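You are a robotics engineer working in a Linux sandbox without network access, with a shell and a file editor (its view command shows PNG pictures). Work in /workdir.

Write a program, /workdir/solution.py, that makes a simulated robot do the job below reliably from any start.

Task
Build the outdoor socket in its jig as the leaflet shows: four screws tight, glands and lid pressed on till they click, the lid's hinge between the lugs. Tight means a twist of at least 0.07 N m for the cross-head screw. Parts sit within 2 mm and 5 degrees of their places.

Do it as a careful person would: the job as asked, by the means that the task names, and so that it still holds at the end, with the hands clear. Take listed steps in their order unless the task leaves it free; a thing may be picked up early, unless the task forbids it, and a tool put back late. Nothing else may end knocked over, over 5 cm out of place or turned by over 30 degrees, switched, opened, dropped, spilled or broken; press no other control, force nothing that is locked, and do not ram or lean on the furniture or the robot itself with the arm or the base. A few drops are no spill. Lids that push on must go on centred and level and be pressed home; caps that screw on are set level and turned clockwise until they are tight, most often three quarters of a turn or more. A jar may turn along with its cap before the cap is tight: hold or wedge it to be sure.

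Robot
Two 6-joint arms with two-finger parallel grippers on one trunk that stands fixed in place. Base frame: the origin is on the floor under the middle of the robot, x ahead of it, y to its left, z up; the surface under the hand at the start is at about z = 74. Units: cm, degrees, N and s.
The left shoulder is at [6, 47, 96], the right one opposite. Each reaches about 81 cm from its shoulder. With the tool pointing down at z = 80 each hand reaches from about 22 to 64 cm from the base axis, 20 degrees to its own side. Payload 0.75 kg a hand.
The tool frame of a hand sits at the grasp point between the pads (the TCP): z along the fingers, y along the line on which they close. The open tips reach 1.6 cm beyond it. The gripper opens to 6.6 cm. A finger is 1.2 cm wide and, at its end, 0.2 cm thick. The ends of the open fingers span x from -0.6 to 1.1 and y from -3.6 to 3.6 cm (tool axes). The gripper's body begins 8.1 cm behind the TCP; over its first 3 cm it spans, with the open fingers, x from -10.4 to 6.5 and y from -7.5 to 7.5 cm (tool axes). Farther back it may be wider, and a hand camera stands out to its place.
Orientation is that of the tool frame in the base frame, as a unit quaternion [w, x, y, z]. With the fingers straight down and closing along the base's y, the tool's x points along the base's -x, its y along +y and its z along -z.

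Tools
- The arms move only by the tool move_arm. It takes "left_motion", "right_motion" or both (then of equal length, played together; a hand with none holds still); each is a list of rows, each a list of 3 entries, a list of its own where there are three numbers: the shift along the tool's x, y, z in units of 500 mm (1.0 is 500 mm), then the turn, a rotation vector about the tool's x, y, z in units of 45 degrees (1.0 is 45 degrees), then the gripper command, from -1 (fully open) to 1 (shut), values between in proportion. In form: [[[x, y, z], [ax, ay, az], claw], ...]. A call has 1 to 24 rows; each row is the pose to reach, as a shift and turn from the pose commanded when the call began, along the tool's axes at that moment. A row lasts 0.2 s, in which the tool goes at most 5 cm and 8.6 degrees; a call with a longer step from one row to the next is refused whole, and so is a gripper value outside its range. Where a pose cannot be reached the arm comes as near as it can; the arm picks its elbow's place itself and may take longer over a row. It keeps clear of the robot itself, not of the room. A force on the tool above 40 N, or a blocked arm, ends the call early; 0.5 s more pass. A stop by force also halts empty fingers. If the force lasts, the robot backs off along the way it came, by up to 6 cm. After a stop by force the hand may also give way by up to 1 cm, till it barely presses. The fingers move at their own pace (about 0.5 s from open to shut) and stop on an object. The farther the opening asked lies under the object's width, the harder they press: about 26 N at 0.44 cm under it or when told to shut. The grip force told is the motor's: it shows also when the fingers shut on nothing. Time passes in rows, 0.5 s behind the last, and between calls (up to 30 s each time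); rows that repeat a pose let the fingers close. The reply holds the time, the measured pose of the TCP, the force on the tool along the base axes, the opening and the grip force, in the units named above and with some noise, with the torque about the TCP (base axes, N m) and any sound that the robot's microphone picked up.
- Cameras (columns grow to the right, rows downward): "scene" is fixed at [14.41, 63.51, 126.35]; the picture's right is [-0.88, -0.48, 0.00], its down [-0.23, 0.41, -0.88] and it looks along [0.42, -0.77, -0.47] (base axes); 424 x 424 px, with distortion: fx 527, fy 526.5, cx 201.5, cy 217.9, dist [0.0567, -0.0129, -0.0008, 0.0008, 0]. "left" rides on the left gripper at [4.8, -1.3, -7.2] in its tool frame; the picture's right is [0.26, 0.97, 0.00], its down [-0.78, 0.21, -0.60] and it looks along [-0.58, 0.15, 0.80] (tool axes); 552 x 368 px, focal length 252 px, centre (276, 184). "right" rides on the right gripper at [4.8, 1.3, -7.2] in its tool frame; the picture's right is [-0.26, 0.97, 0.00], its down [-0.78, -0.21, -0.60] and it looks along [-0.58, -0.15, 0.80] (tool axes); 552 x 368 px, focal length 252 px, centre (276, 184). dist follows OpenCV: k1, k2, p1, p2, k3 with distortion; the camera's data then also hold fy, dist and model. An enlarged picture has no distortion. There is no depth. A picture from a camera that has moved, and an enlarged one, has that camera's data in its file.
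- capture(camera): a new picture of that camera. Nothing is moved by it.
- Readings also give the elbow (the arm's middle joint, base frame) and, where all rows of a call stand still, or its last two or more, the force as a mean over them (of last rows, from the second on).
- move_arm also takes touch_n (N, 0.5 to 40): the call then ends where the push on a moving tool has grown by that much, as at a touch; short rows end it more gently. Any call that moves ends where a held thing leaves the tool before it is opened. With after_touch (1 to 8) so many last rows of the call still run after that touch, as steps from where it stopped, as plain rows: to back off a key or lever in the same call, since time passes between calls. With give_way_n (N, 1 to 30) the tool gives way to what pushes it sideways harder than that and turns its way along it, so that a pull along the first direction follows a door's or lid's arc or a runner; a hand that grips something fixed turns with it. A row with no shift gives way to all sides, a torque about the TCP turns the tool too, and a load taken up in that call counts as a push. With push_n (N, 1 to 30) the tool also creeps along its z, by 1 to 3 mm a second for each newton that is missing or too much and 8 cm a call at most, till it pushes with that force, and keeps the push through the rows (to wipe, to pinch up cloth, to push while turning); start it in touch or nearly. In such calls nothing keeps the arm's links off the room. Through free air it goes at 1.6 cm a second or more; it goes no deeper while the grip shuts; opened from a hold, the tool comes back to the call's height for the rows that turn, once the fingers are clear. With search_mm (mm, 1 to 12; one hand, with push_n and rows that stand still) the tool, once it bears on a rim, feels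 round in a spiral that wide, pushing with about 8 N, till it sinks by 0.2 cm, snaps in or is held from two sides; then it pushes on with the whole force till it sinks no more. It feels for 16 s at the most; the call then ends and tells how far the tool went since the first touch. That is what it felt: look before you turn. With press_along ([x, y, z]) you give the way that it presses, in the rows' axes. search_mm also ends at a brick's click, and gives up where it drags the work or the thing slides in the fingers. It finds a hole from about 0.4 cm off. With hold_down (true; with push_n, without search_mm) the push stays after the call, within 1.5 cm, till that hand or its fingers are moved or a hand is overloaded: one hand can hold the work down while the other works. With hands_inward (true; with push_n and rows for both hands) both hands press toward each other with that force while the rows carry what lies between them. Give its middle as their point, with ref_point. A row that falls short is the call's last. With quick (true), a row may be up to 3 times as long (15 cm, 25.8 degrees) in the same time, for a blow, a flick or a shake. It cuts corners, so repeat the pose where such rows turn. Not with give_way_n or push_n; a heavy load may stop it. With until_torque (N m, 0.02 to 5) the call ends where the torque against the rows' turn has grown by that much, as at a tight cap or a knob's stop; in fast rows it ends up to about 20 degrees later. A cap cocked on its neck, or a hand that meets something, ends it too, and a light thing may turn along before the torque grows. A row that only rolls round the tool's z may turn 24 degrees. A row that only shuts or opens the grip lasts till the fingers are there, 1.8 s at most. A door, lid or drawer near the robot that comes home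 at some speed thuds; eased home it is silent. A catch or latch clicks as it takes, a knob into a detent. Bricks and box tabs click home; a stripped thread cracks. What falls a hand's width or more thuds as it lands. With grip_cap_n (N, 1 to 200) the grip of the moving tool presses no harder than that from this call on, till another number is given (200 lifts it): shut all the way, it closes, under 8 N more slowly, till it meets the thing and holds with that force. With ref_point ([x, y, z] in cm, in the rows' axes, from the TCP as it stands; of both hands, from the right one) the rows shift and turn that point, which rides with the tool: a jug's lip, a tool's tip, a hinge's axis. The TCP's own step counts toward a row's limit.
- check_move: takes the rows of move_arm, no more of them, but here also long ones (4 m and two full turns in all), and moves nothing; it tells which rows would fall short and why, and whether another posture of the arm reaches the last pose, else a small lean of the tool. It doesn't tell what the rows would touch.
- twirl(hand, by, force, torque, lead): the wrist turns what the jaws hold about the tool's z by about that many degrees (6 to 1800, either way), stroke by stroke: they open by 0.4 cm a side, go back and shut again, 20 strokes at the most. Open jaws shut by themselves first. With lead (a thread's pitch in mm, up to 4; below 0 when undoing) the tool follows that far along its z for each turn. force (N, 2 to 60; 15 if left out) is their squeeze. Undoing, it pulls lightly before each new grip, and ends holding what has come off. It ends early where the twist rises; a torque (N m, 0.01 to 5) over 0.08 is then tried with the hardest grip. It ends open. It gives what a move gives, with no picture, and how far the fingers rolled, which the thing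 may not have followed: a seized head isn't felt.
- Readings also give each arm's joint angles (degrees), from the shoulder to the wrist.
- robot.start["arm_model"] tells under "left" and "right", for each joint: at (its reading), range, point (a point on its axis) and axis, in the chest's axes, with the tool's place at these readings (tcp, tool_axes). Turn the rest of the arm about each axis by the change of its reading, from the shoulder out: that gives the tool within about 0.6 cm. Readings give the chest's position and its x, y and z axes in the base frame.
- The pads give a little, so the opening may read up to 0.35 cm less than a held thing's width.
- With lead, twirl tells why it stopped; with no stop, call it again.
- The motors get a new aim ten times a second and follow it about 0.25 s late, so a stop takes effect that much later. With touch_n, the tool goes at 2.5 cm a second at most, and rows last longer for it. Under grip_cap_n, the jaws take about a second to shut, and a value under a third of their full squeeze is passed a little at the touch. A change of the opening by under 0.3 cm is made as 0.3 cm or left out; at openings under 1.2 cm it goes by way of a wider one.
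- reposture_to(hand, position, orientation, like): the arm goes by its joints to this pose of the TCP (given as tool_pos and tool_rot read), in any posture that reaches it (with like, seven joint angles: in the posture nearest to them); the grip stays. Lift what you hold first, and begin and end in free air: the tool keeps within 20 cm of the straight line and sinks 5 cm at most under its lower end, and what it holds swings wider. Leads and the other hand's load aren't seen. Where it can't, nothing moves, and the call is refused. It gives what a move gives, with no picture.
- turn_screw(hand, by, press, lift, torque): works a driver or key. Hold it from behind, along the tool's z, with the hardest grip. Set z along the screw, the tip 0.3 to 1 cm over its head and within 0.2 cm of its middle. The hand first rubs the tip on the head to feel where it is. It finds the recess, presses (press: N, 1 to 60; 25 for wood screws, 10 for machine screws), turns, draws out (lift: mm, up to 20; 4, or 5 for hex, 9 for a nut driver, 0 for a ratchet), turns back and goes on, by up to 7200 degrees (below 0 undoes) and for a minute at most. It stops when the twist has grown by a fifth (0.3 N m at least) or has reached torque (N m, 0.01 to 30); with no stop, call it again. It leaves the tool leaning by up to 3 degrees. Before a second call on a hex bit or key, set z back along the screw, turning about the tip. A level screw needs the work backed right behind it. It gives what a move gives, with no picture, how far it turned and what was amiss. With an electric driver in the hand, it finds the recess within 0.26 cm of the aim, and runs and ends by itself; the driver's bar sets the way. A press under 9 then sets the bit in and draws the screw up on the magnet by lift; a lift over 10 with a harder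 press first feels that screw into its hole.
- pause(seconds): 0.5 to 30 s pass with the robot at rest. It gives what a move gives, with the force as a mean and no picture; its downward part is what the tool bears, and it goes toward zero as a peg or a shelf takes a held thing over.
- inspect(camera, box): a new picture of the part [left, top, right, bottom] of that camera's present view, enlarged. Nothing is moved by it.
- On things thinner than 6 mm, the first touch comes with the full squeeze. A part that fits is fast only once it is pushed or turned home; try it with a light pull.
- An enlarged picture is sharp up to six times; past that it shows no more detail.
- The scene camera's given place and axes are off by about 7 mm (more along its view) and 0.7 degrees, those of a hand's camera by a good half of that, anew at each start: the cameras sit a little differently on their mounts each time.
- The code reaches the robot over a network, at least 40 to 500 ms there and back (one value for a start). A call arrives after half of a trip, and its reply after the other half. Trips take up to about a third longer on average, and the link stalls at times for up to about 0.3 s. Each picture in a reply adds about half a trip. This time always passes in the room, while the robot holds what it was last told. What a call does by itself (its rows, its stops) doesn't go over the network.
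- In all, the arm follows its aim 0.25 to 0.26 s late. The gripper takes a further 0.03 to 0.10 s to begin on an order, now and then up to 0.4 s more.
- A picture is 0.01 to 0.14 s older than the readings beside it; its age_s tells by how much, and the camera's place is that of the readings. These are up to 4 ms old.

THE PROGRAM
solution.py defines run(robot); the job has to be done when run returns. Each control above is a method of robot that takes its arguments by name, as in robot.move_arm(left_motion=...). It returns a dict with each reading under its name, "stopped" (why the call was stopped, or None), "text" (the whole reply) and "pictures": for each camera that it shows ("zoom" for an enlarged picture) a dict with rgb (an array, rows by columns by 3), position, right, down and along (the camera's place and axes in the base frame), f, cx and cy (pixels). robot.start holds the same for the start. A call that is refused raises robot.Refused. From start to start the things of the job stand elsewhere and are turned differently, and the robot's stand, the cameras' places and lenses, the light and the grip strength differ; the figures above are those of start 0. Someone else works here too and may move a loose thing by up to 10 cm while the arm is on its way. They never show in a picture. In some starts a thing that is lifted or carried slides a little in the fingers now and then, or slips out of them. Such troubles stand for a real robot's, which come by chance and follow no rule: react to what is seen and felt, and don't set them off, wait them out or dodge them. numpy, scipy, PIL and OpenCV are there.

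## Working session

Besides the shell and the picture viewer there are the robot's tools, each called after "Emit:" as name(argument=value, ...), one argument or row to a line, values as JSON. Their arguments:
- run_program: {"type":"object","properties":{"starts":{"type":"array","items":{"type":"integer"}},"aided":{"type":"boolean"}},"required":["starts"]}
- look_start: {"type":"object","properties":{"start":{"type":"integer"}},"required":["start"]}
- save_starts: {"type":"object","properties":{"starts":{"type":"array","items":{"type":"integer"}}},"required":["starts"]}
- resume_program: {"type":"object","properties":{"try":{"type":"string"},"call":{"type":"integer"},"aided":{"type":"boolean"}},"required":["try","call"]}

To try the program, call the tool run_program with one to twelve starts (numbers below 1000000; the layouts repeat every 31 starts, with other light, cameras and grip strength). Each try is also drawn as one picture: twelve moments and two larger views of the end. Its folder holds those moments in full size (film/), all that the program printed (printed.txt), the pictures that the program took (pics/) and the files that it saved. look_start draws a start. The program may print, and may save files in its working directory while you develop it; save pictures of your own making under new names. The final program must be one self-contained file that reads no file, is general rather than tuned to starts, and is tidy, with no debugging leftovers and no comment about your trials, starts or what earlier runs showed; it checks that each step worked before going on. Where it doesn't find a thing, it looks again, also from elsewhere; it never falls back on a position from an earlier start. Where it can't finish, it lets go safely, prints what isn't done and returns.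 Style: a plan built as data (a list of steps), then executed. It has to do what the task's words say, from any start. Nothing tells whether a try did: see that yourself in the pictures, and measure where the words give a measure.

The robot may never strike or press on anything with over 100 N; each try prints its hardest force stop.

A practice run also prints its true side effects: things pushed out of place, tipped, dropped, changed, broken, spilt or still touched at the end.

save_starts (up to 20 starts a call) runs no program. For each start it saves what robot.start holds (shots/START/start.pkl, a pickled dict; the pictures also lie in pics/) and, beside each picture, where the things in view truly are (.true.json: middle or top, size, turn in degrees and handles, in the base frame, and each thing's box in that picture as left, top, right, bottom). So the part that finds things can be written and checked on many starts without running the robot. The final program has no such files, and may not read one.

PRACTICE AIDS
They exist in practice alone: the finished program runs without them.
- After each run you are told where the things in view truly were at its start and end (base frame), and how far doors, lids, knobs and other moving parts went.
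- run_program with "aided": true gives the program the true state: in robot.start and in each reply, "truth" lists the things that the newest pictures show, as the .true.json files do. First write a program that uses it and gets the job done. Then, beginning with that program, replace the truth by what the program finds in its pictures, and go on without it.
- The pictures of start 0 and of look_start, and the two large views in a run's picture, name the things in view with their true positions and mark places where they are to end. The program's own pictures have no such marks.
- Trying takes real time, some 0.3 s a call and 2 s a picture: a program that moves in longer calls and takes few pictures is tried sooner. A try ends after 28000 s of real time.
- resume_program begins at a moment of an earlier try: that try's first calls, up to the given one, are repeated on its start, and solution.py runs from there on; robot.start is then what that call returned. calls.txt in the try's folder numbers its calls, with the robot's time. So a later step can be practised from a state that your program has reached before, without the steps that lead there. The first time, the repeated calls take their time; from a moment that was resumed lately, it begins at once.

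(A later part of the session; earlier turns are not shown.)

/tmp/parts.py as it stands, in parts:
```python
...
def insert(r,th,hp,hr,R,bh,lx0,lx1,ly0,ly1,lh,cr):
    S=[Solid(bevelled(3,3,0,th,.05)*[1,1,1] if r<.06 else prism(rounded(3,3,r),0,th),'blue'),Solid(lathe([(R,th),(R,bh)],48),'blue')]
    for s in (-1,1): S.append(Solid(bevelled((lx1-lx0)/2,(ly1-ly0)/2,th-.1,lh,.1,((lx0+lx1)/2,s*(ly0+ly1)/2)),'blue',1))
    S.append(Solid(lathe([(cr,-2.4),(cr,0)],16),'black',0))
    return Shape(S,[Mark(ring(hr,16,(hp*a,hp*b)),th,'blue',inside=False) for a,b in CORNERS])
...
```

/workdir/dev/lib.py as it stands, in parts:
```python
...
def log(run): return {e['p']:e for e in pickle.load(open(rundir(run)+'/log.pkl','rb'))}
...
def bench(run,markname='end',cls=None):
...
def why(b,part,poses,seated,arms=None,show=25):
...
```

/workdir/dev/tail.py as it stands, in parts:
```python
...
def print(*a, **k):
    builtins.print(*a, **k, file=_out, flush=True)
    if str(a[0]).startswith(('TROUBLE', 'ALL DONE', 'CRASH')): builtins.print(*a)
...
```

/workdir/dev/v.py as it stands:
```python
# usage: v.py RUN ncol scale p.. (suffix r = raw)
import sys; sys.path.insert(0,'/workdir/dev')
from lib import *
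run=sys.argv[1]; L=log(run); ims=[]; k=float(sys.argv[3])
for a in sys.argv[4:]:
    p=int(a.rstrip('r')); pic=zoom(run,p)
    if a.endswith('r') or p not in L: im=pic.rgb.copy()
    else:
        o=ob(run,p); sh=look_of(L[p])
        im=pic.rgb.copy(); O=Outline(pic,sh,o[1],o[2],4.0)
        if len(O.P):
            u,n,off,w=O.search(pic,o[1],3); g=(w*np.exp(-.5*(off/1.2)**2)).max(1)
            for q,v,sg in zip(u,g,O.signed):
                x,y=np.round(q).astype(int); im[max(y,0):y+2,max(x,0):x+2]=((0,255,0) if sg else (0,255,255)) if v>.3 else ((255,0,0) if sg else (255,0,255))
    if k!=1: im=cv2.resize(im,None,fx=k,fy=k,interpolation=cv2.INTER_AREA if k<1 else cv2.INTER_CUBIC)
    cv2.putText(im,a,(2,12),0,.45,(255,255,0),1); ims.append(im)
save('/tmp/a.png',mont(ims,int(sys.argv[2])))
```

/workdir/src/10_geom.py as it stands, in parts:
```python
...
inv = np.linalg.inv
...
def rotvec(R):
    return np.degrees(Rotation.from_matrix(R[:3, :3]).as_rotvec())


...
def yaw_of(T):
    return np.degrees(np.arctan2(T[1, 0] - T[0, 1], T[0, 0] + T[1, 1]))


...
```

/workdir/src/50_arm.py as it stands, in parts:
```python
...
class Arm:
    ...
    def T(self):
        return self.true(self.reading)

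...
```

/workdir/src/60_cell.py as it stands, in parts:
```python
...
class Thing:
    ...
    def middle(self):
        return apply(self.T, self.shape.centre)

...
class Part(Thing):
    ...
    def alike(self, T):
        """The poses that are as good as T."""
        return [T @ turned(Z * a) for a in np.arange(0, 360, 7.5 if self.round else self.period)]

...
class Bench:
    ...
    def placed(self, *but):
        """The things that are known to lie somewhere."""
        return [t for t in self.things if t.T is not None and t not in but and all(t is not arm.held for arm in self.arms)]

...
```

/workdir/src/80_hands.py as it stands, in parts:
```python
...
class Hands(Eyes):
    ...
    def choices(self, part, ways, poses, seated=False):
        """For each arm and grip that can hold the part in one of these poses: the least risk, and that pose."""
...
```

```bash
cd /workdir; sed -n '/^STEP 3 /,$p' runs/057_start11/dev.txt | cut -c1-200 | head -60; echo; sed -n '/^STEP 8 /,$p' runs/057_start2/dev.txt | cut -c1-200 | head -90
```

```text
STEP 3 lay the terminal strip into the box
[110] plan ('terminal strip', (False,), 'left', 0, array([-0. , -0. ,  0.6]), 'F', array([29.,  3.]), 105, array([ 0., -0., -1.]), False)
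[111] jaws (4.6, 4.6)
  [117 p34] l sees terminal strip 0.97 n257 reach 3.2 d [-0.47  0.84 -0.1 ] [ 0.5  0.  -0. ]
  [119 p35] l sees terminal strip 0.95 n667 reach 0.4 d [-0.01  0.01 -0.  ] [-0.   0.1  0.2]
[120] settle (array([-0.14,  0.01, -0.1 ]), array([ 0.16,  0.09, -0.1 ]))
[122] jaws (0, 3.27)
  [124 p36] l sees terminal strip 0.78 n690 reach 0.3 d [ 0.   -0.01  0.06] [-0.1 -0.1  0. ]
[124] pick (True, 3.27, array([ 0.01,  0.09,  0.16, -0.05, -0.29,  0.14]))
  [128 p37] l sees terminal strip 0.94 n686 reach 0.2 d [-0.    0.01 -0.02] [0.2 0.3 0.1]
   feel left 0.62 short 0.49 [0.05 0.24 0.49] [1.1 2.4 1.1]
   feel left 0.42 short 0.30 [0.07 0.24 0.3 ] [0.7 2.4 1. ]
   feel left 0.22 short 0.14 [0.03 0.25 0.14] [0.8 2.4 0.8]
   feel left 0.02 short -0.04 [ 0.05  0.26 -0.04] [1.  2.5 0.7]
   feel left -0.18 short -0.05 [ 0.08  0.22 -0.05] [0.1 3.3 4.1]
[136] jaws (4.6, 4.58)
  [138 p38] l sees terminal strip 0.97 n265 reach 3.0 d [ 0.06 -0.04 -0.06] [0.  0.8 0.5]
[138] plan ('terminal strip', (False,), 'right', 8, array([0.7 , 0.  , 1.17]), 'F', array([50.3 , -9.57]), 0, array([ 0.14, -0.  , -0.99]), True)
[139] jaws (2.8, 2.8)
  [145 p39] r sees terminal strip 0.02 n164 reach 3.2 d [-1.06 -1.33  0.64] [ 0.2 -0.1 -7.9]
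[145] pick (False, 2.8, None)
[146] jaws (6.6, 6.6)
  [150 p41] r sees jig 1.00 n41 reach 3.4 d [ 0.64 -0.15  0.51] [ 0.  -0.1 -0.6]
  [151 p42] r sees terminal strip 0.91 n317 reach 1.6 d [-0.59  0.63 -1.34] [ 7.8 11.7 -3.6]
  [151 p42] r sees terminal strip 0.62 n341 reach 1.6 d [-0.51  0.79 -2.39] [ 13.8 -15.1  -5.9]
  [151 p42] r sees terminal strip 0.82 n139 reach 1.6 d [ 0.82 -0.82  2.27] [-0.  12.4  3.5]
  [151 p42] r sees terminal strip 0.85 n168 reach 1.6 d [-0.39  0.41 -1.46] [12.3 -1.4 -5.3]
[151] plan None
[151] plan None
[151] plan None
[151] plan None
TROUBLE in 3 lay the terminal strip into the box : there is no room to move the terminal strip to
[151] plan None
[151] plan None
[151] plan None
[151] plan None
TROUBLE in 3 lay the terminal strip into the box : there is no room to move the terminal strip to
[151] plan None
[151] plan None
[151] plan None
[151] plan None
TROUBLE in 3 lay the terminal strip into the box : there is no room to move the terminal strip to
MARK end call 151 clock 246.8

STEP 8 set the insert on the gasket
[486] plan ('insert', (False,), 'left', 29, array([0.4 , 0.  , 0.85]), 'n', array([34.97, -0.1 ]), 75, array([ 0.47, -0.13, -0.87]), False)
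[487] jaws (6.6, 6.59)
  [494 p128] l sees insert 0.85 n408 reach 3.2 d [ 0.71 -0.13  0.07] [0.4 0.2 1.5]
  [496 p129] l sees insert 0.88 n709 reach 0.8 d [ 0.03 -0.01  0.05] [ 0.  -0.   0.2]
  [498 p130] l sees insert 0.87 n798 reach 0.3 d [-0.02 -0.02  0.01] [-0.1  0.1 -0.1]
  [500 p131] l sees insert 0.88 n807 reach 0.3 d [0.01 0.02 0.01] [ 0.1  0.  -0. ]
[501] settle (array([-0.05, -0.07,  0.11]), array([-0.16, -0.07, -0.07]))
[503] jaws (0, 4.42)
[504] jaws (6.6, 6.59)
[505] pick (False, 6.59, None)
[505] plan ('insert', (False,), 'left', 29, array([0.4 , 0.  , 0.85]), 'n', array([35. , -0.1]), 90, array([ 0.48, -0.  , -0.87]), False)
[506] jaws (6.6, 6.59)
  [509 p132] l sees insert 0.88 n609 reach 1.4 d [ 0.16  0.15 -0.02] [ 0.  -0.  -1.3]
  [511 p133] l sees insert 0.88 n723 reach 0.7 d [ 0.01 -0.09  0.08] [-0.1 -0.   0.1]
[512] settle (array([ 0.1, -0. ,  0.1]), array([-0.16,  0.01, -0.01]))
[514] jaws (0, 4.45)
[515] jaws (6.6, 6.59)
[516] pick (False, 6.59, None)
[516] plan ('insert', (False,), 'left', 44, array([ 0.41, -0.  ,  0.85]), 'n', array([34.97, -0.1 ]), 75, array([ 0.67, -0.18, -0.72]), False)
[517] jaws (6.6, 6.59)
  [520 p134] l sees insert 0.85 n396 reach 3.1 d [-0.13 -0.05  0.04] [-0.5  0.3  1.7]
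  [522 p135] l sees insert 0.83 n630 reach 0.6 d [-0.01  0.02  0.02] [0.1 0.  0.1]
  [524 p136] l sees insert 0.82 n687 reach 0.3 d [-0.02  0.    0.02] [-0. -0. -0.]
[525] settle (array([-0.11, -0.02,  0.01]), array([-0.23, -0.15,  0.03]))
[526] jaws (0, 0.0)
[527] jaws (6.6, 6.59)
[528] pick (False, 6.59, None)
[528] plan ('insert', (False,), 'left', 44, array([0.41, 0.  , 0.85]), 'n', array([35. , -0.1]), 90, array([ 0.69, -0.  , -0.72]), False)
[529] jaws (6.6, 6.59)
  [532 p137] l sees insert 0.17 n388 reach 1.6 d [ 3.42 -0.87  0.08] [ 0.2  1.7 -5.8]
[532] pick (False, 6.59, None)
  [537 p139] l sees jig 0.70 n522 reach 2.8 d [ 1.07 -0.48  0.15] [ 0.4 -0.2  1.5]
  [538 p140] l sees insert 0.87 n741 reach 1.0 d [-0.08  0.08 -0.04] [0.6 0.7 0.1]
[538] plan None
[538] plan None
[538] clearing (array([69.32,  4.76, 76.9 ]), array([67.42, 11.48, 76.2 ]))
[539] jaws (6.0, 6.01)
  [546 p141] r sees electric driver 0.90 n260 reach 3.5 d [ 0.12 -0.23 -0.1 ] [-0.7 -1.2 -1.3]
  [548 p142] r sees electric driver 0.93 n271 reach 0.6 d [-0.09 -0.    0.02] [-0.1  0.4  0.5]
  [550 p143] r sees electric driver 0.95 n286 reach 0.5 d [-0.08  0.01  0.07] [-0.1  0.4  0.4]
[553] settle (array([-0.03, -0.02, -0.01]), array([0.02, 0.33, 0.01]))
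[555] jaws (0, 4.17)
  [557 p144] r sees electric driver 0.84 n495 reach 0.6 d [-0.03  0.05 -0.02] [0.4 0.3 0.7]
TROUBLE in 8 set the insert on the gasket : the right arm does not reach where it should
  [560 p145] r sees hole in the tool block 0.96 n72 reach 2.3 d [-0.38 -0.09 -0.09] [ 0. -0.  0.]
  [561 p146] r sees electric driver 0.88 n491 reach 0.2 d [0.01 0.   0.  ] [ 0. -0. -0.]
  [562 p147] r sees hole in the tool block 0.98 n86 reach 1.1 d [-0.03 -0.02 -0.01] [-0.   0.3  0. ]
  line up [0.45 0.29 1.71] [ 0.1 -0.   0. ]
[564] settle (array([-0.08, -0.1 , -0.07]), array([ 0.12, -0.02, -0.24]))
  [565 p148] r sees electric driver 0.85 n488 reach 0.2 d [-0. -0.  0.] [-0.  0.  0.]
  [566 p149] r sees hole in the tool block 0.99 n69 reach 0.9 d [0.01 0.06 0.01] [-0.   0.1  0. ]
  line up [-0.1  -0.12 -0.07] [ 0.1 -0.  -0.2]
[567] settle (array([ 0.03, -0.1 ,  0.07]), array([ 0.03, -0.  , -0.31]))
  [568 p150] r sees electric driver 0.84 n488 reach 0.2 d [-0. -0. -0.] [-0.  0.  0.]
  [569 p151] r sees hole in the tool block 0.96 n73 reach 0.9 d [0.   0.01 0.03] [-0.   0.1 -0. ]
  line up [ 0.02 -0.1   0.07] [ 0.   0.  -0.3]
   feel left 6.87 short 6.96 [ 0.05 -0.06  6.96] [ 0.5  0.  -0.3]
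   feel left 6.47 short 6.49 [ 0.13 -0.04  6.49] [ 0.1  0.2 -0.6]
   feel left 6.07 short 6.07 [ 0.09 -0.11  6.07] [-0.2 -0.1 -0.2]
   feel left 5.67 short 5.67 [ 0.07 -0.15  5.67] [-0.9 -0.1  0.1]
   feel left 5.27 short 5.25 [ 0.09 -0.11  5.25] [-0.5  0.3 -0.3]
   feel left 4.87 short 4.92 [ 0.11 -0.09  4.92] [-0.1  0.4 -0.2]
   feel left 4.47 short 4.47 [ 0.07 -0.07  4.47] [ 0.1  0.2 -0.1]
   feel left 4.07 short 4.06 [ 0.05 -0.1   4.06] [-0.4  0.1 -0.4]
   feel left 3.67 short 3.65 [ 0.1  -0.07  3.65] [ 0.2  0.3 -0.1]
   feel left 3.27 short 3.29 [ 0.06 -0.07  3.29] [0.2 0.  0.4]
   feel left 2.87 short 2.77 [ 0.   -0.02  2.77] [-0.1  0.1 -0.1]
   feel left 2.47 short 2.43 [-0.03 -0.04  2.43] [-0.1  0.3 -0.2]
   feel left 2.07 short 2.12 [ 0.01 -0.02  2.12] [0.2 0.3 0.4]
   feel left 1.67 short 1.75 [ 0.01 -0.04  1.75] [0.6 0.4 0.2]
   feel left 1.27 short 1.31 [-0.01 -0.01  1.31] [ 0.3 -0.2  1.2]
   feel left 0.87 short 0.90 [ 0.01 -0.04  0.9 ] [ 0.3 -0.1  0.9]
   feel left 0.47 short 0.49 [-0.01 -0.04  0.49] [ 0.2 -0.2  1. ]
   feel left 0.07 short 0.14 [-0.   -0.04  0.14] [ 0.2 -0.   1.2]
   feel left -0.33 short -0.01 [ 0.05 -0.05 -0.01] [-2.7 -1.   3.4]
   feel left -0.73 short -0.03 [ 0.17 -0.01 -0.03] [-3.6 -1.5  6. ]
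[591] jaws (6.6, 6.57)
[592] plan None
[592] plan None
[592] clearing (array([69.32,  4.76, 76.9 ]), array([67.42, 11.48, 76.2 ]))
[593] jaws (6.0, 5.96)
  [596 p152] r sees electric driver 0.89 n284 reach 1.7 d [ 0.05 -0.04 -0.11] [-0.3 -1.   1.5]
  [598 p153] r sees electric driver 0.93 n270 reach 0.6 d [-0.07  0.02  0.13] [ 0.1 -0.  -0.8]
  [600 p154] r sees electric driver 0.94 n282 reach 0.5 d [0.01 0.   0.05] [-0.   0.2 -0.4]
[601] settle (array([ 0.  ,  0.09, -0.01]), array([-0.08, -0.5 ,  0.25]))
[603] jaws (0, 4.17)
  [605 p155] r sees electric driver 0.85 n487 reach 0.6 d [0.24 0.01 0.06] [-0.2 -0.7  0.3]
TROUBLE in 8 set the insert on the gasket : the right arm does not reach where it should
  [608 p156] r sees hole in the tool block 0.93 n72 reach 2.3 d [-0.46 -0.04 -0.12] [0. 0. 0.]
```

View /workdir/runs/057_start2/film.png

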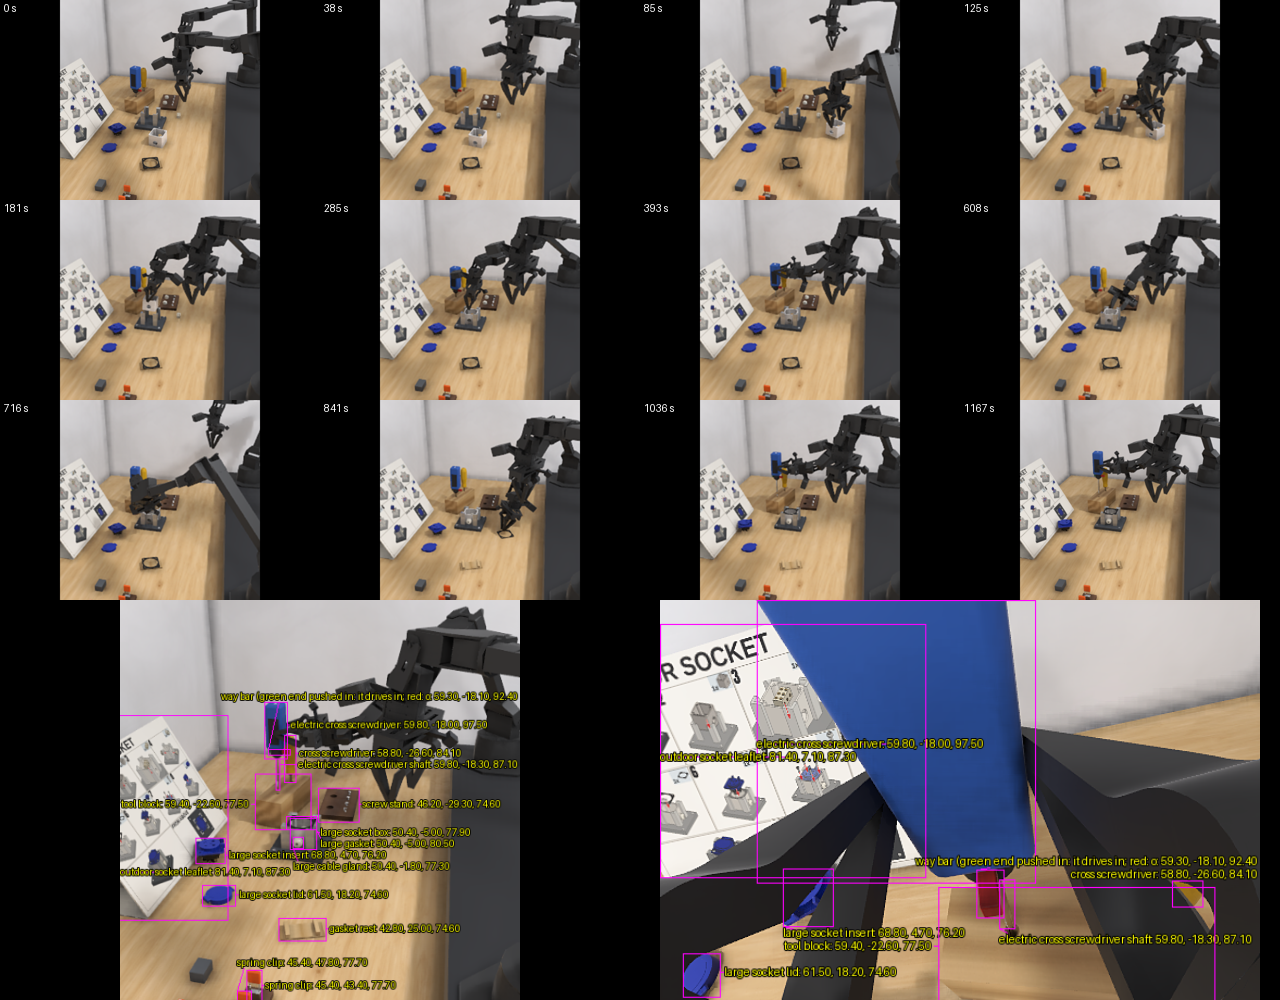

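```bash
cd /workdir && export OMP_NUM_THREADS=1 OPENBLAS_NUM_THREADS=1; python3 dev/v.py 057_start11 3 0.8 39r 40r 41 42; grep -nE "TROUBLE|STOPPED|SHORT|plan|clearing|thud" runs/057_start29/dev.txt | cut -c1-190 | head -40; grep -nE "TROUBLE|plan|STEP|CPU" runs/057_start9/dev.txt | cut -c1-170 | tail -22;  grep -nE "TROUBLE|plan|clearing|pick" runs/057_start10/dev.txt | cut -c1-170 | head -22
```

```text
25:[36] plan ('box', (False,), 'left', 8, array([ 0. , -0. ,  3.9]), 'F', array([29., -6.]), -105, array([-0.04, -0.13, -0.99]), False)
42:[63] plan ('box', (False,), 'right', 22, array([0.8, 0. , 3.9]), 'F', array([50.47, -4.58]), 0, array([ 0.37,  0.  , -0.93]), True)
83:[118] plan None
84:[118] plan None
85:[118] plan None
86:[118] plan None
87:[118] clearing (array([61.07, -3.76, 74.  ]), array([61.07,  7.24, 74.7 ]))
107:  [179] STOPPED stopped in row 24 (right hand): the arm was blocked; the commanded pose is now the measured one
108:TROUBLE in 3 lay the terminal strip into the box : the right arm was stopped on its way: stopped in row 24 (right hand): the arm was blocked; the commanded pose is now the measured one
109:  [181] STOPPED stopped in row 7 (right hand): the arm was blocked; the commanded pose is now the measured one
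110:TROUBLE in 3 lay the terminal strip into the box : the right arm was stopped on its way: stopped in row 7 (right hand): the arm was blocked; the commanded pose is now the measured one
139:[217] plan ('terminal strip', (False,), 'left', 44, array([ 0.  , -0.  ,  1.17]), 'n', array([35., -6.]), -15, array([ 0.67, -0.18, -0.72]), False)
159:[251] plan ('terminal strip', (False,), 'right', 12, array([ 0.  , -0.  ,  1.17]), 'n', array([50.47, -4.58]), 0, array([ 0.21, -0.  , -0.98]), True)
169:[264] plan ('terminal strip', (False,), 'right', 15, array([-0.7 , -0.  ,  1.17]), 'F', array([50.47, -4.58]), -180, array([ 0.26, -0.  , -0.97]), True)
211:[317] plan ('right gland', (False,), 'right', 37, array([0.02, 0.13, 0.84]), 'F', array([50.47, -7.58]), -158, array([ 0.16,  0.8 , -0.58]), True)
249:[368] plan ('left gland', (False,), 'right', 30, array([0.02, 0.13, 0.6 ]), 'n', array([35., -6.]), -82, array([ 0.5 , -0.  , -0.87]), False)
268:[396] plan ('left gland', (False,), 'left', 30, array([0.09, 0.09, 0.6 ]), 'F', array([50.47, -1.58]), 45, array([-0.  , -0.87, -0.5 ]), True)
310:[447] plan ('gasket', (False,), 'left', 0, array([ 0.  , -2.8 , -0.15]), 'F', array([29., -6.]), -150, array([ 0., -0., -1.]), False)
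326:[476] plan ('gasket', (False,), 'right', 8, array([-2.8 , -0.  , -0.15]), 'F', array([50.47, -4.58]), 0, array([ 0.  ,  0.14, -0.99]), True)
339:  [501] STOPPED stopped in row 10 (right hand): the held thing left the tool; the commanded pose is now the measured one
340:TROUBLE in 7 lay the gasket on the box : the gasket slipped out of the fingers
374:TROUBLE in 7 lay the gasket on the box : could not find the gasket
406:TROUBLE in 7 lay the gasket on the box : could not find the gasket
79:STEP 3 lay the terminal strip into the box
80:[111] plan ('terminal strip', (False,), 'left', 0, array([-0.  ,  0.  ,  1.17]), 'F', array([29., -3.]), 45, array([-0., -0., -1.]), False)
96:[139] plan ('terminal strip', (False,), 'right', 0, array([ 0.  , -0.  ,  1.17]), 'F', array([ 50.75, -15.43]), 0, array([-0., -0., -1.]), True)
125:CPU 7
127:STEP 4 get the terminal strip into its pocket
128:CPU 0
130:STEP 5 press in the right gland
131:[187] plan None
132:[187] plan None
133:[187] plan None
134:[187] plan None
135:TROUBLE in 5 press in the right gland : there is no way to bring the right gland to its place
136:[187] plan None
137:[187] plan None
138:[187] plan None
139:[187] plan None
140:TROUBLE in 5 press in the right gland : there is no way to bring the right gland to its place
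141:[187] plan None
142:[187] plan None
143:[187] plan None
144:[187] plan None
145:TROUBLE in 5 press in the right gland : there is no way to bring the right gland to its place
25:[36] plan ('box', (False,), 'right', 22, array([0.8, 0. , 3.9]), 'F', array([50.81, -5.47]), 0, array([ 0.37,  0.  , -0.93]), True)
34:[53] pick (True, 5.94, array([-0.  ,  0.02,  0.03,  0.27,  0.18,  0.19]))
67:[88] plan None
68:[88] plan None
69:[88] plan ('terminal strip', (), 'left', 44, array([-0.09,  0.16,  0.75]), 'n', array([32.,  0.]), -135, array([-0.18, -0.67, -0.72]), False)
70:[88] plan ('insert', (True,), 'left', 8, array([0.  , 0.  , 0.75]), 'F', array([34.91, -0.05]), 30, array([-0.09, -0.11, -0.99]), False)
71:[88] plan ('insert', (True,), 'left', 8, array([0.  , 0.  , 0.75]), 'F', array([34.97, -0.1 ]), 75, array([-0.01, -0.14, -0.99]), False)
81:[113] pick (True, 4.39, array([-0.03,  0.  ,  0.03,  0.02,  0.14, -0.29]))
96:[132] plan ('terminal strip', (False,), 'left', 44, array([-0.09,  0.16,  0.75]), 'n', array([29.,  9.]), -150, array([-0.35, -0.6 , -0.72]), False)
99:[137] pick (False, 3.71, None)
100:[137] plan None
101:[137] plan None
102:[137] plan None
103:[137] plan None
104:[137] clearing (array([65.03,  3.39, 74.  ]), array([62.53,  7.72, 74.7 ]))
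115:TROUBLE in 3 lay the terminal strip into the box : the right arm does not reach where it should
144:[200] plan ('terminal strip', (False,), 'left', 44, array([-0.03,  0.11,  0.75]), 'n', array([29.,  9.]), -150, array([-0.49, -0.49, -0.72]), False)
147:[205] pick (False, 3.1, None)
148:[205] plan ('terminal strip', (False,), 'left', 44, array([-0.09,  0.16,  0.75]), 'n', array([29.,  9.]), -150, array([-0.35, -0.6 , -0.72]), False)
154:[215] pick (True, 1.49, array([-0.13, -0.07, -0.02, -0.28,  0.07,  0.12]))
168:[233] plan ('terminal strip', (False,), 'right', 12, array([ 0.  , -0.  ,  1.17]), 'n', array([50.81, -5.47]), -180, array([ 0.21,  0.  , -0.98]), True)
176:[250] pick (True, 1.49, array([ 0.06,  0.04, -0.02,  1.52, -0.39, -0.37]))
```

View /tmp/a.png

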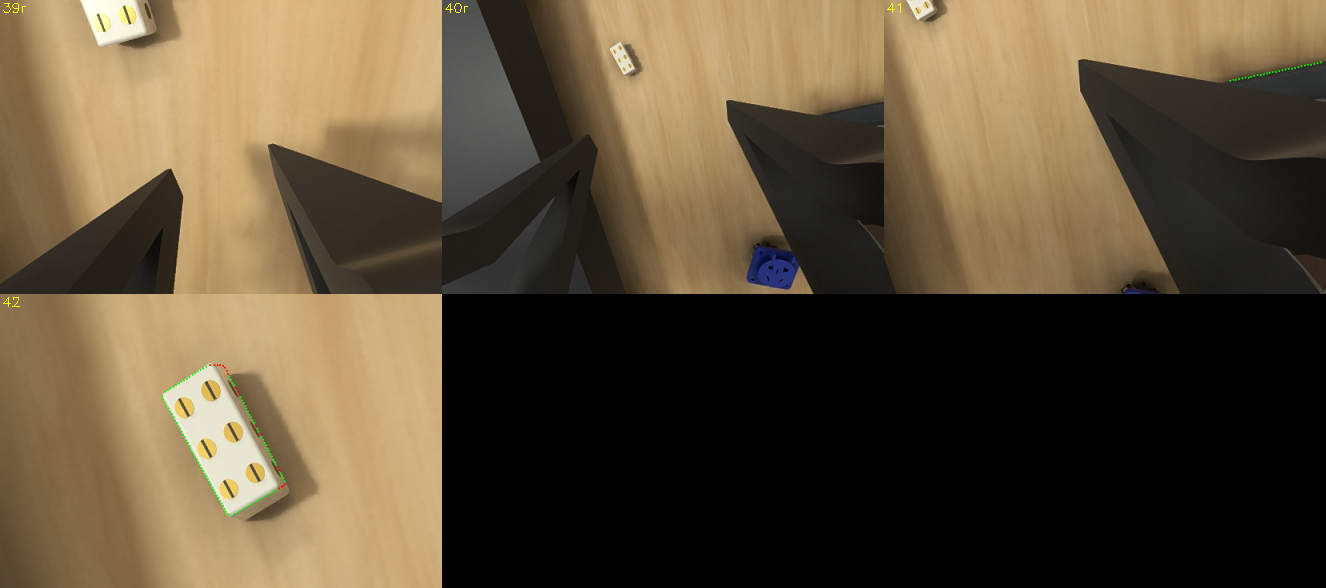

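View /workdir/runs/057_start29/film.png

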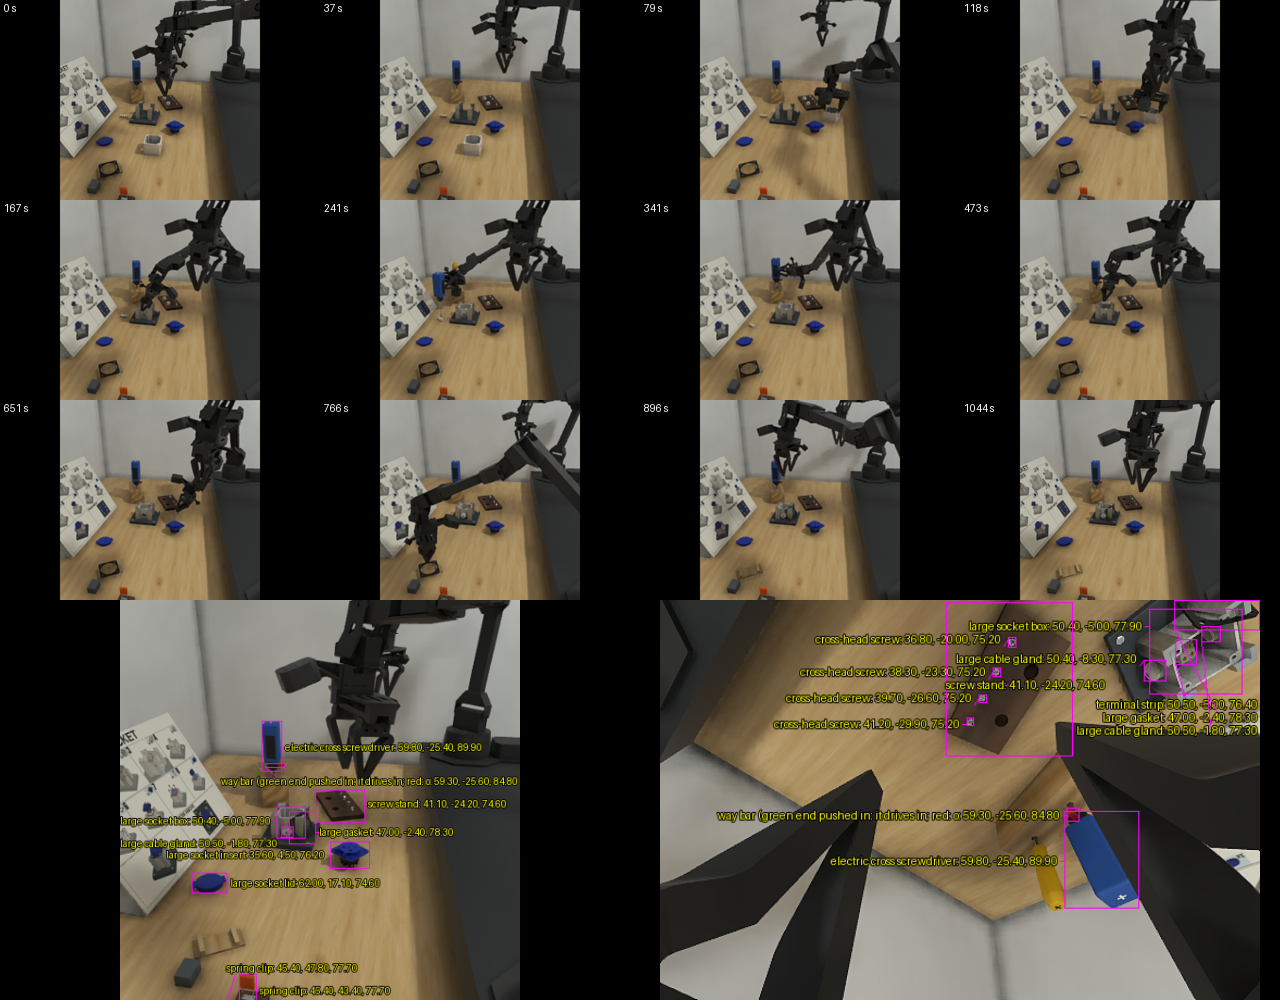

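```bash
cd /workdir && export OMP_NUM_THREADS=1 OPENBLAS_NUM_THREADS=1; cat > /tmp/t.py <<'E'
import sys; sys.path.insert(0,'/workdir/dev')
from lib import *
b=bench('057_start9')
for t in b.placed(): print(t.name, t.middle.round(1), round(yaw_of(t.T)))
p=b.glands[0]
print('starts',len(b.choices(p,p.grips,p.alike(p.T))),'ends',len(b.choices(p,p.grips,p.alike(b.jig.T@p.seat),True)))
for a in b.arms: print(a.trusted[0], rotvec(a.trusted[1]))
why(b,p,p.alike(b.jig.T@p.seat),True,show=12)
E
python3 /tmp/t.py; sed -n 87,112p runs/057_start29/dev.txt | cut -c1-200; sed -n 96,118p runs/057_start10/dev.txt | cut -c1-200; grep -n "^179\|^181\|^178" runs/057_start29/calls.txt | cut -c1-200
```

```text
jig [ 50.7 -15.4  77.5] 0
stand [ 39.9 -34.1  74.6] -33
electric driver [ 55.8 -32.4  85.6] -1
box [ 50.7 -15.4  77.9] 0
insert [ 34.8 -15.3  76.2] -12
lid [58.8 -4.7 74.6] 144
gasket [56.5 12.6 75.4] -25
terminal strip [ 50.7 -15.4  76.4] 0
right gland [ 39.7 -38.2  75.6] -33
left gland [ 43.6 -32.1  75.6] -33
screw 1 [ 41.1 -28.3  75.2] -33
screw 2 [ 39.1 -31.3  75.2] -33
screw 3 [ 37.1 -34.3  75.2] -33
screw 4 [ 35.2 -37.3  75.2] -33
tool block [ 56.3 -36.6  83.8] -1
gasket rest [56.5 12.6 74.6] -25
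starts 25 ends 0
[ 0.281  0.065 -2.204] [-1.907 -3.345  0.15 ]
[ 0.201 -0.031  0.087] [ 1.2   -1.435 -3.373]
0.07 r 37 F [ 0.23  0.8  -0.56] [-0.92 -0.   -0.38] jig [  15.  -36.   91.   87.   47. -160.] 3
0.07 r 37 F [ 0.3   0.8  -0.52] [-0.87 -0.   -0.5 ] jig [ 15. -37.  94. -84. -46.   5.] 3
0.06 r 51 n [ 0.55  0.63 -0.55] [0.71 0.   0.71] jig [ 22. -41. 104. 131.  34. -33.] 3
0.05 r 51 n [ 0.47  0.63 -0.62] [0.79 0.   0.61] jig [ 21. -42. 101. 114.  30. -12.] 3
0.03 r 44 F [ 0.09  0.72 -0.69] [-0.99 -0.   -0.13] jig [  16.  -36.   82.   64.   48. -126.] 3
-0.0 r 51 n [ 0.39  0.63 -0.67] [0.87 0.   0.5 ] jig [ 20. -42.  97.  95.  29.  11.] 3
0.0 r 44 F [ 0.42  0.72 -0.55] [-0.79 -0.   -0.61] jig [ 19. -40. 100. -70. -38. -11.] 3
-0.02 r 44 F [ 0.09  0.72 -0.69] [-0.99 -0.   -0.13] jig [  16.  -36.   82.   64.   48. -126.] 3
-0.02 r 44 F [ 0.42  0.72 -0.55] [-0.79 -0.   -0.61] jig [ 19. -40. 100. -70. -38. -11.] 3
-0.03 r 44 F [ 0.18  0.72 -0.67] [-0.97 -0.   -0.26] jig [  17.  -38.   87.   72.   43. -139.] 3
-0.03 r 44 F [ 0.18  0.72 -0.67] [-0.97 -0.   -0.26] jig [  17.  -38.   87.   72.   43. -139.] 3
-0.04 r 37 F [ 0.3   0.8  -0.52] [-0.87 -0.   -0.5 ] jig [ 16. -37.  94. -83. -46.   5.] 3
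[118] clearing (array([61.07, -3.76, 74.  ]), array([61.07,  7.24, 74.7 ]))
[119] jaws (6.0, 6.0)
  [123 p37] r sees electric driver 0.90 n262 reach 3.5 d [-0.63 -0.07 -1.03] [-0.5  1.8  1.3]
  [125 p38] r sees electric driver 0.96 n254 reach 0.7 d [0.11 0.11 0.08] [ 0.4 -0.5 -0.1]
  [127 p39] r sees electric driver 0.96 n271 reach 0.6 d [ 0.05 -0.03 -0.01] [ 0.1  0.  -0.1]
[128] settle (array([ 0.04, -0.05, -0.1 ]), array([ 0.09,  0.44, -0.03]))
[130] jaws (0, 4.35)
  [132 p40] r sees electric driver 0.83 n457 reach 0.6 d [ 0.54 -0.09  0.04] [-0.1 -2.1 -0.3]
  [138 p41] r sees electric driver 0.86 n476 reach 0.2 d [-0.04 -0.   -0.  ] [-0.   0.1 -0.1]
  [139 p42] r sees terminal strip 0.95 n192 reach 3.9 d [-0.29 -0.86  0.17] [-2.   0.8  0. ]
  [145 p43] r sees terminal strip 0.91 n176 reach 2.5 d [0.72 0.74 0.1 ] [-0.8 -0.1  1.8]
  [148 p44] r sees electric driver 0.83 n478 reach 0.2 d [-0.02 -0.    0.01] [-0.   0.1 -0.1]
  [149 p45] r sees terminal strip 0.92 n238 reach 2.3 d [ 0.13 -0.01 -0.01] [-1.2 -0.3 -0.3]
  [155 p46] r sees terminal strip 0.95 n228 reach 2.7 d [ 1.06 -0.14  0.07] [-1.2 -0.3 -1.6]
  [158 p47] r sees electric driver 0.84 n477 reach 0.2 d [-0.03 -0.01  0.01] [-0.1  0.1 -0.3]
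  [159 p48] r sees terminal strip 0.94 n263 reach 1.6 d [-0.04 -0.03  0.06] [-0.7  0.2  0.2]
  [165 p49] r sees terminal strip 0.94 n247 reach 2.6 d [ 1.44 -0.35  0.07] [-0.7 -0.3  3.7]
  [170 p50] r sees electric driver 0.83 n482 reach 0.2 d [-0.08  0.01 -0.  ] [ 0.1  0.3 -0.9]
  [171 p51] r sees terminal strip 0.96 n208 reach 4.0 d [-0.79  0.89  0.06] [1.1 1.4 2.3]
  [177 p52] r sees terminal strip 0.96 n151 reach 2.7 d [ 1.96 -0.25  0.06] [0.5 0.  3. ]
  [179] STOPPED stopped in row 24 (right hand): the arm was blocked; the commanded pose is now the measured one
TROUBLE in 3 lay the terminal strip into the box : the right arm was stopped on its way: stopped in row 24 (right hand): the arm was blocked; the commanded pose is now the measured one
  [181] STOPPED stopped in row 7 (right hand): the arm was blocked; the commanded pose is now the measured one
TROUBLE in 3 lay the terminal strip into the box : the right arm was stopped on its way: stopped in row 7 (right hand): the arm was blocked; the commanded pose is now the measured one
  [185 p53] r sees hole in the tool block 0.92 n43 reach 4.2 d [0.22 0.09 0.1 ] [-1.1  4.4  0.4]
  [186 p54] r sees electric driver 0.85 n490 reach 0.2 d [-0.01  0.01 -0.01] [ 0.1  0.3 -2.4]
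[132] plan ('terminal strip', (False,), 'left', 44, array([-0.09,  0.16,  0.75]), 'n', array([29.,  9.]), -150, array([-0.35, -0.6 , -0.72]), False)
[133] jaws (np.float64(3.70049558509621), 3.71)
  [137 p41] l sees terminal strip 0.83 n224 reach 3.3 d [ 3.42  1.88 -0.01] [ 0.5 -0.1  0.7]
[137] pick (False, 3.71, None)
[137] plan None
[137] plan None
[137] plan None
[137] plan None
[137] clearing (array([65.03,  3.39, 74.  ]), array([62.53,  7.72, 74.7 ]))
[138] jaws (6.0, 5.99)
  [145 p42] r sees electric driver 0.86 n267 reach 3.5 d [0.29 1.01 0.85] [ 1.9 -0.9  1.7]
  [147 p43] r sees electric driver 0.91 n261 reach 0.6 d [ 0.23 -0.   -0.04] [ 0.1 -0.9 -0.3]
  [149 p44] r sees electric driver 0.94 n272 reach 0.5 d [ 0.14  0.03 -0.02] [ 0.1 -0.4 -0.1]
[150] settle (array([-0.1 ,  0.02, -0.02]), array([ 0.37,  0.27, -0.08]))
[152] jaws (0, 4.16)
  [154 p45] r sees electric driver 0.83 n481 reach 0.6 d [ 0.2  -0.01 -0.07] [ 0.  -0.6  0.2]
  [159 p46] r sees electric driver 0.77 n486 reach 0.2 d [-0.02 -0.05 -0.01] [-0.2  0.1  0.1]
  [160 p47] r sees terminal strip 0.93 n139 reach 3.9 d [-0.05  1.8  -0.1 ] [-0.3  3.2 -3. ]
  [166 p48] r sees terminal strip 0.90 n97 reach 3.0 d [ 0.04  1.3  -0.26] [-0.3  2.8  1.1]
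TROUBLE in 3 lay the terminal strip into the box : the right arm does not reach where it should
  [171 p49] r sees hole in the tool block 0.95 n45 reach 4.2 d [-0.4  -0.36 -0.15] [-0.1  2.4  0.1]
  [172 p50] r sees electric driver 0.86 n483 reach 0.2 d [-0.01  0.   -0.01] [ 0.   0.  -0.1]
  [173 p51] r sees hole in the tool block 0.95 n58 reach 3.0 d [0.02 0.02 0.  ] [-0.1  2.2  0.1]
178:178 291.8 s check_move
179:179 297.1 s move_arm
181:181 299.2 s move_arm
```

```bash
cd /workdir && export OMP_NUM_THREADS=1 OPENBLAS_NUM_THREADS=1; cat > /tmp/t.py <<'E'
import sys; sys.path.insert(0,'/workdir/dev')
from lib import *
L=log('057_start29')
for p in range(41,56):
    if p in L:
        e=L[p]; T=e['cam']@inv(e['camera']); print(p,e['n'],e['name'],e['q'].round(0),T[:3,3].round(1),T[:3,2].round(2), (e['cam']@e['T'])[:3,3].round(1))
E
python3 /tmp/t.py; sed -n 172,186p runs/057_start29/calls.txt; ls runs/057_start29; ls runs/057_start29/film; cat dev/t_plan.py
```

```text
41 138 electric driver [ 27. -32.  66. 119.  40.  49.] [60.8 -6.8 92.4] [ 0.45  0.87 -0.18] [61.4 -5.8 77.1]
42 139 terminal strip [ 27. -32.  66. 119.  40.  49.] [60.8 -6.8 92.4] [ 0.45  0.87 -0.18] [60.8 -4.6 74.2]
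43 145 terminal strip [ 30. -30.  63. 120.  37.  49.] [60.1 -3.8 91.8] [ 0.45  0.87 -0.19] [61.5 -1.3 74.1]
44 148 electric driver [ 26. -26.  52. 102.  47.  65.] [61.4 -4.8 93. ] [ 0.29  0.94 -0.18] [61.8 -3.7 77.7]
45 149 terminal strip [ 26. -26.  52. 102.  47.  65.] [61.4 -4.8 93. ] [ 0.29  0.94 -0.18] [61.7 -1.2 74. ]
46 155 terminal strip [ 29. -21.  45. 101.  43.  68.] [61.  -1.2 91.7] [ 0.29  0.94 -0.19] [62.5  1.2 74.1]
47 158 electric driver [ 27. -20.  40.  97.  45.  72.] [62.9 -2.4 93.1] [ 0.29  0.94 -0.17] [63.3 -1.2 77.8]
48 159 terminal strip [ 27. -20.  40.  97.  45.  72.] [62.9 -2.4 93.1] [ 0.29  0.94 -0.17] [62.4  1.2 74.1]
49 165 terminal strip [ 31. -17.  36.  96.  41.  75.] [61.6  1.2 91.7] [ 0.29  0.94 -0.19] [63.2  3.3 74.1]
50 170 electric driver [  46.  -23.   44. -110.   25.  -62.] [63.5  0.4 92.9] [ 0.91  0.37 -0.19] [64.3  0.9 77.6]
51 171 terminal strip [  46.  -23.   44. -110.   25.  -62.] [63.5  0.4 92.9] [ 0.91  0.37 -0.19] [62.4  4.2 74.1]
52 177 terminal strip [  50.  -19.   40. -106.   27.  -66.] [61.   4.  91.3] [ 0.9   0.39 -0.19] [62.9  6.  74.1]
53 185 hole in the tool block [  34.  -59.  100. -128.   44.  -33.] [ 57.9 -25.6  99.7] [ 0.99  0.02 -0.14] [ 59.6 -25.4  81.1]
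54 186 electric driver [  34.  -59.  100. -128.   44.  -33.] [ 57.9 -25.6  99.7] [ 0.99  0.02 -0.14] [ 59.5 -25.2  84.5]
55 187 hole in the tool block [  34.  -59.  100. -128.   44.  -33.] [ 57.9 -25.6  99.7] [ 0.99  0.02 -0.14] [ 59.6 -25.3  81. ]
172 280.9 s move_arm
173 283.6 s move_arm
174 287.0 s move_arm
175 288.5 s move_arm
176 291.1 s move_arm
177 291.2 s inspect
178 291.8 s check_move
179 297.1 s move_arm
180 297.3 s check_move
181 299.2 s move_arm
182 299.5 s check_move
183 303.3 s move_arm
184 307.0 s move_arm
185 307.1 s inspect
186 307.4 s inspect
at_end.pkl
at_s0.pkl
at_s1.pkl
at_s2.pkl
at_s3.pkl
at_s4.pkl
at_s5.pkl
at_s6.pkl
at_s7.pkl
calls.txt
dev.txt
film
film.png
log.pkl
pics
printed.txt
set.pkl
solution.py
00_0s.png
01_37s.png
02_79s.png
03_118s.png
04_167s.png
05_241s.png
06_341s.png
07_473s.png
08_651s.png
09_766s.png
10_896s.png
11_1044s.png
import sys; sys.path.insert(0,'/workdir/dev')
from lib import *
class Rb: pass
N={'stand':'screw stand','electric driver':'electric cross screwdriver','box':'large socket box','insert':'large socket insert','lid':'large socket lid','gasket':'large gasket','terminal strip':'terminal strip'}
J={s:(50.4,-5) for s in range(31)}; J.update({3:(55.4,-10),8:(55.4,-10),9:(50.4,-15),15:(50.4,-15),30:(50.4,-15),11:(50.4,-10),25:(55.4,-5),28:(55.4,-5)})
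def world(s):
    rb=Rb(); rb.start=load(s); b=Job(rb); tr={t['name']:t for t in truth(s)}
    b.jig.T=flat(*J[s],PLATE); b.jig.fixed=True
    for t in b.things[1:8]:
        x=tr[N[t.name]]; t.put(flat(*x["centre"][:2],t.height,x['yaw']+90*(t is not b.strip)))
    return b
def order(b): return (b.box,b.strip,*b.glands,b.gasket,b.insert,*b.screws,b.lid)
def seat(b,p):
    p.T=b.jig.T@p.seat
    for th in b.things: th.hold([h for h in th.holds if th is not p and h[0] is not p])
def upto(s,n):
    b=world(s)
    for p in order(b)[:n]: seat(b,p)
    return b
if __name__=='__main__':
  only=os.environ.get('ONLY','')
  for s in map(int,sys.argv[1:]):
    b=world(s)
    for p in order(b):
        out='%2d %-6s'%(s,p.name[:6] if 'screw' not in p.name else 'scr'+p.name[-1])
        for k in range(4) if any(o in p.name for o in only.split(',')) else ():
            t0=time.time()
            r=b.plan(p)
            if not r:
                out+=' FAIL at %s'%p.T[:2,3].round(0)
                if b.carrier(p) is p and k<2: c=b.clearing(p); out+=' rake to %s %.0fs'%(c.round(0),time.time()-t0); p.T=pose(c-p.middle)@p.T; continue
                break
            arm,g,goal,last=r; out+=' [%.1f]'%b.risk(arm,p,g,p.T,b.placed(p))
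            z=(goal@g.T)[:3,2]
            out+=' | %s L%d%s z%.2f d%.1f ->(%.0f %.0f) z%s r%.1f %.0fs'%(arm.side[0],g.lean,('F' if g.flipped else 'n')+'R'*g.rough,apply(g.T,TIP)[2],g.drop,*goal[:2,3],z.round(1),b.risk(arm,p,g,goal,b.placed(p),last),time.time()-t0)
            p.T=goal
            for th in b.things: th.hold([h for h in th.holds if th is not p and h[0] is not p])
            if last: break
        seat(b,p)
        if len(out)>10: print(out,flush=True)
```

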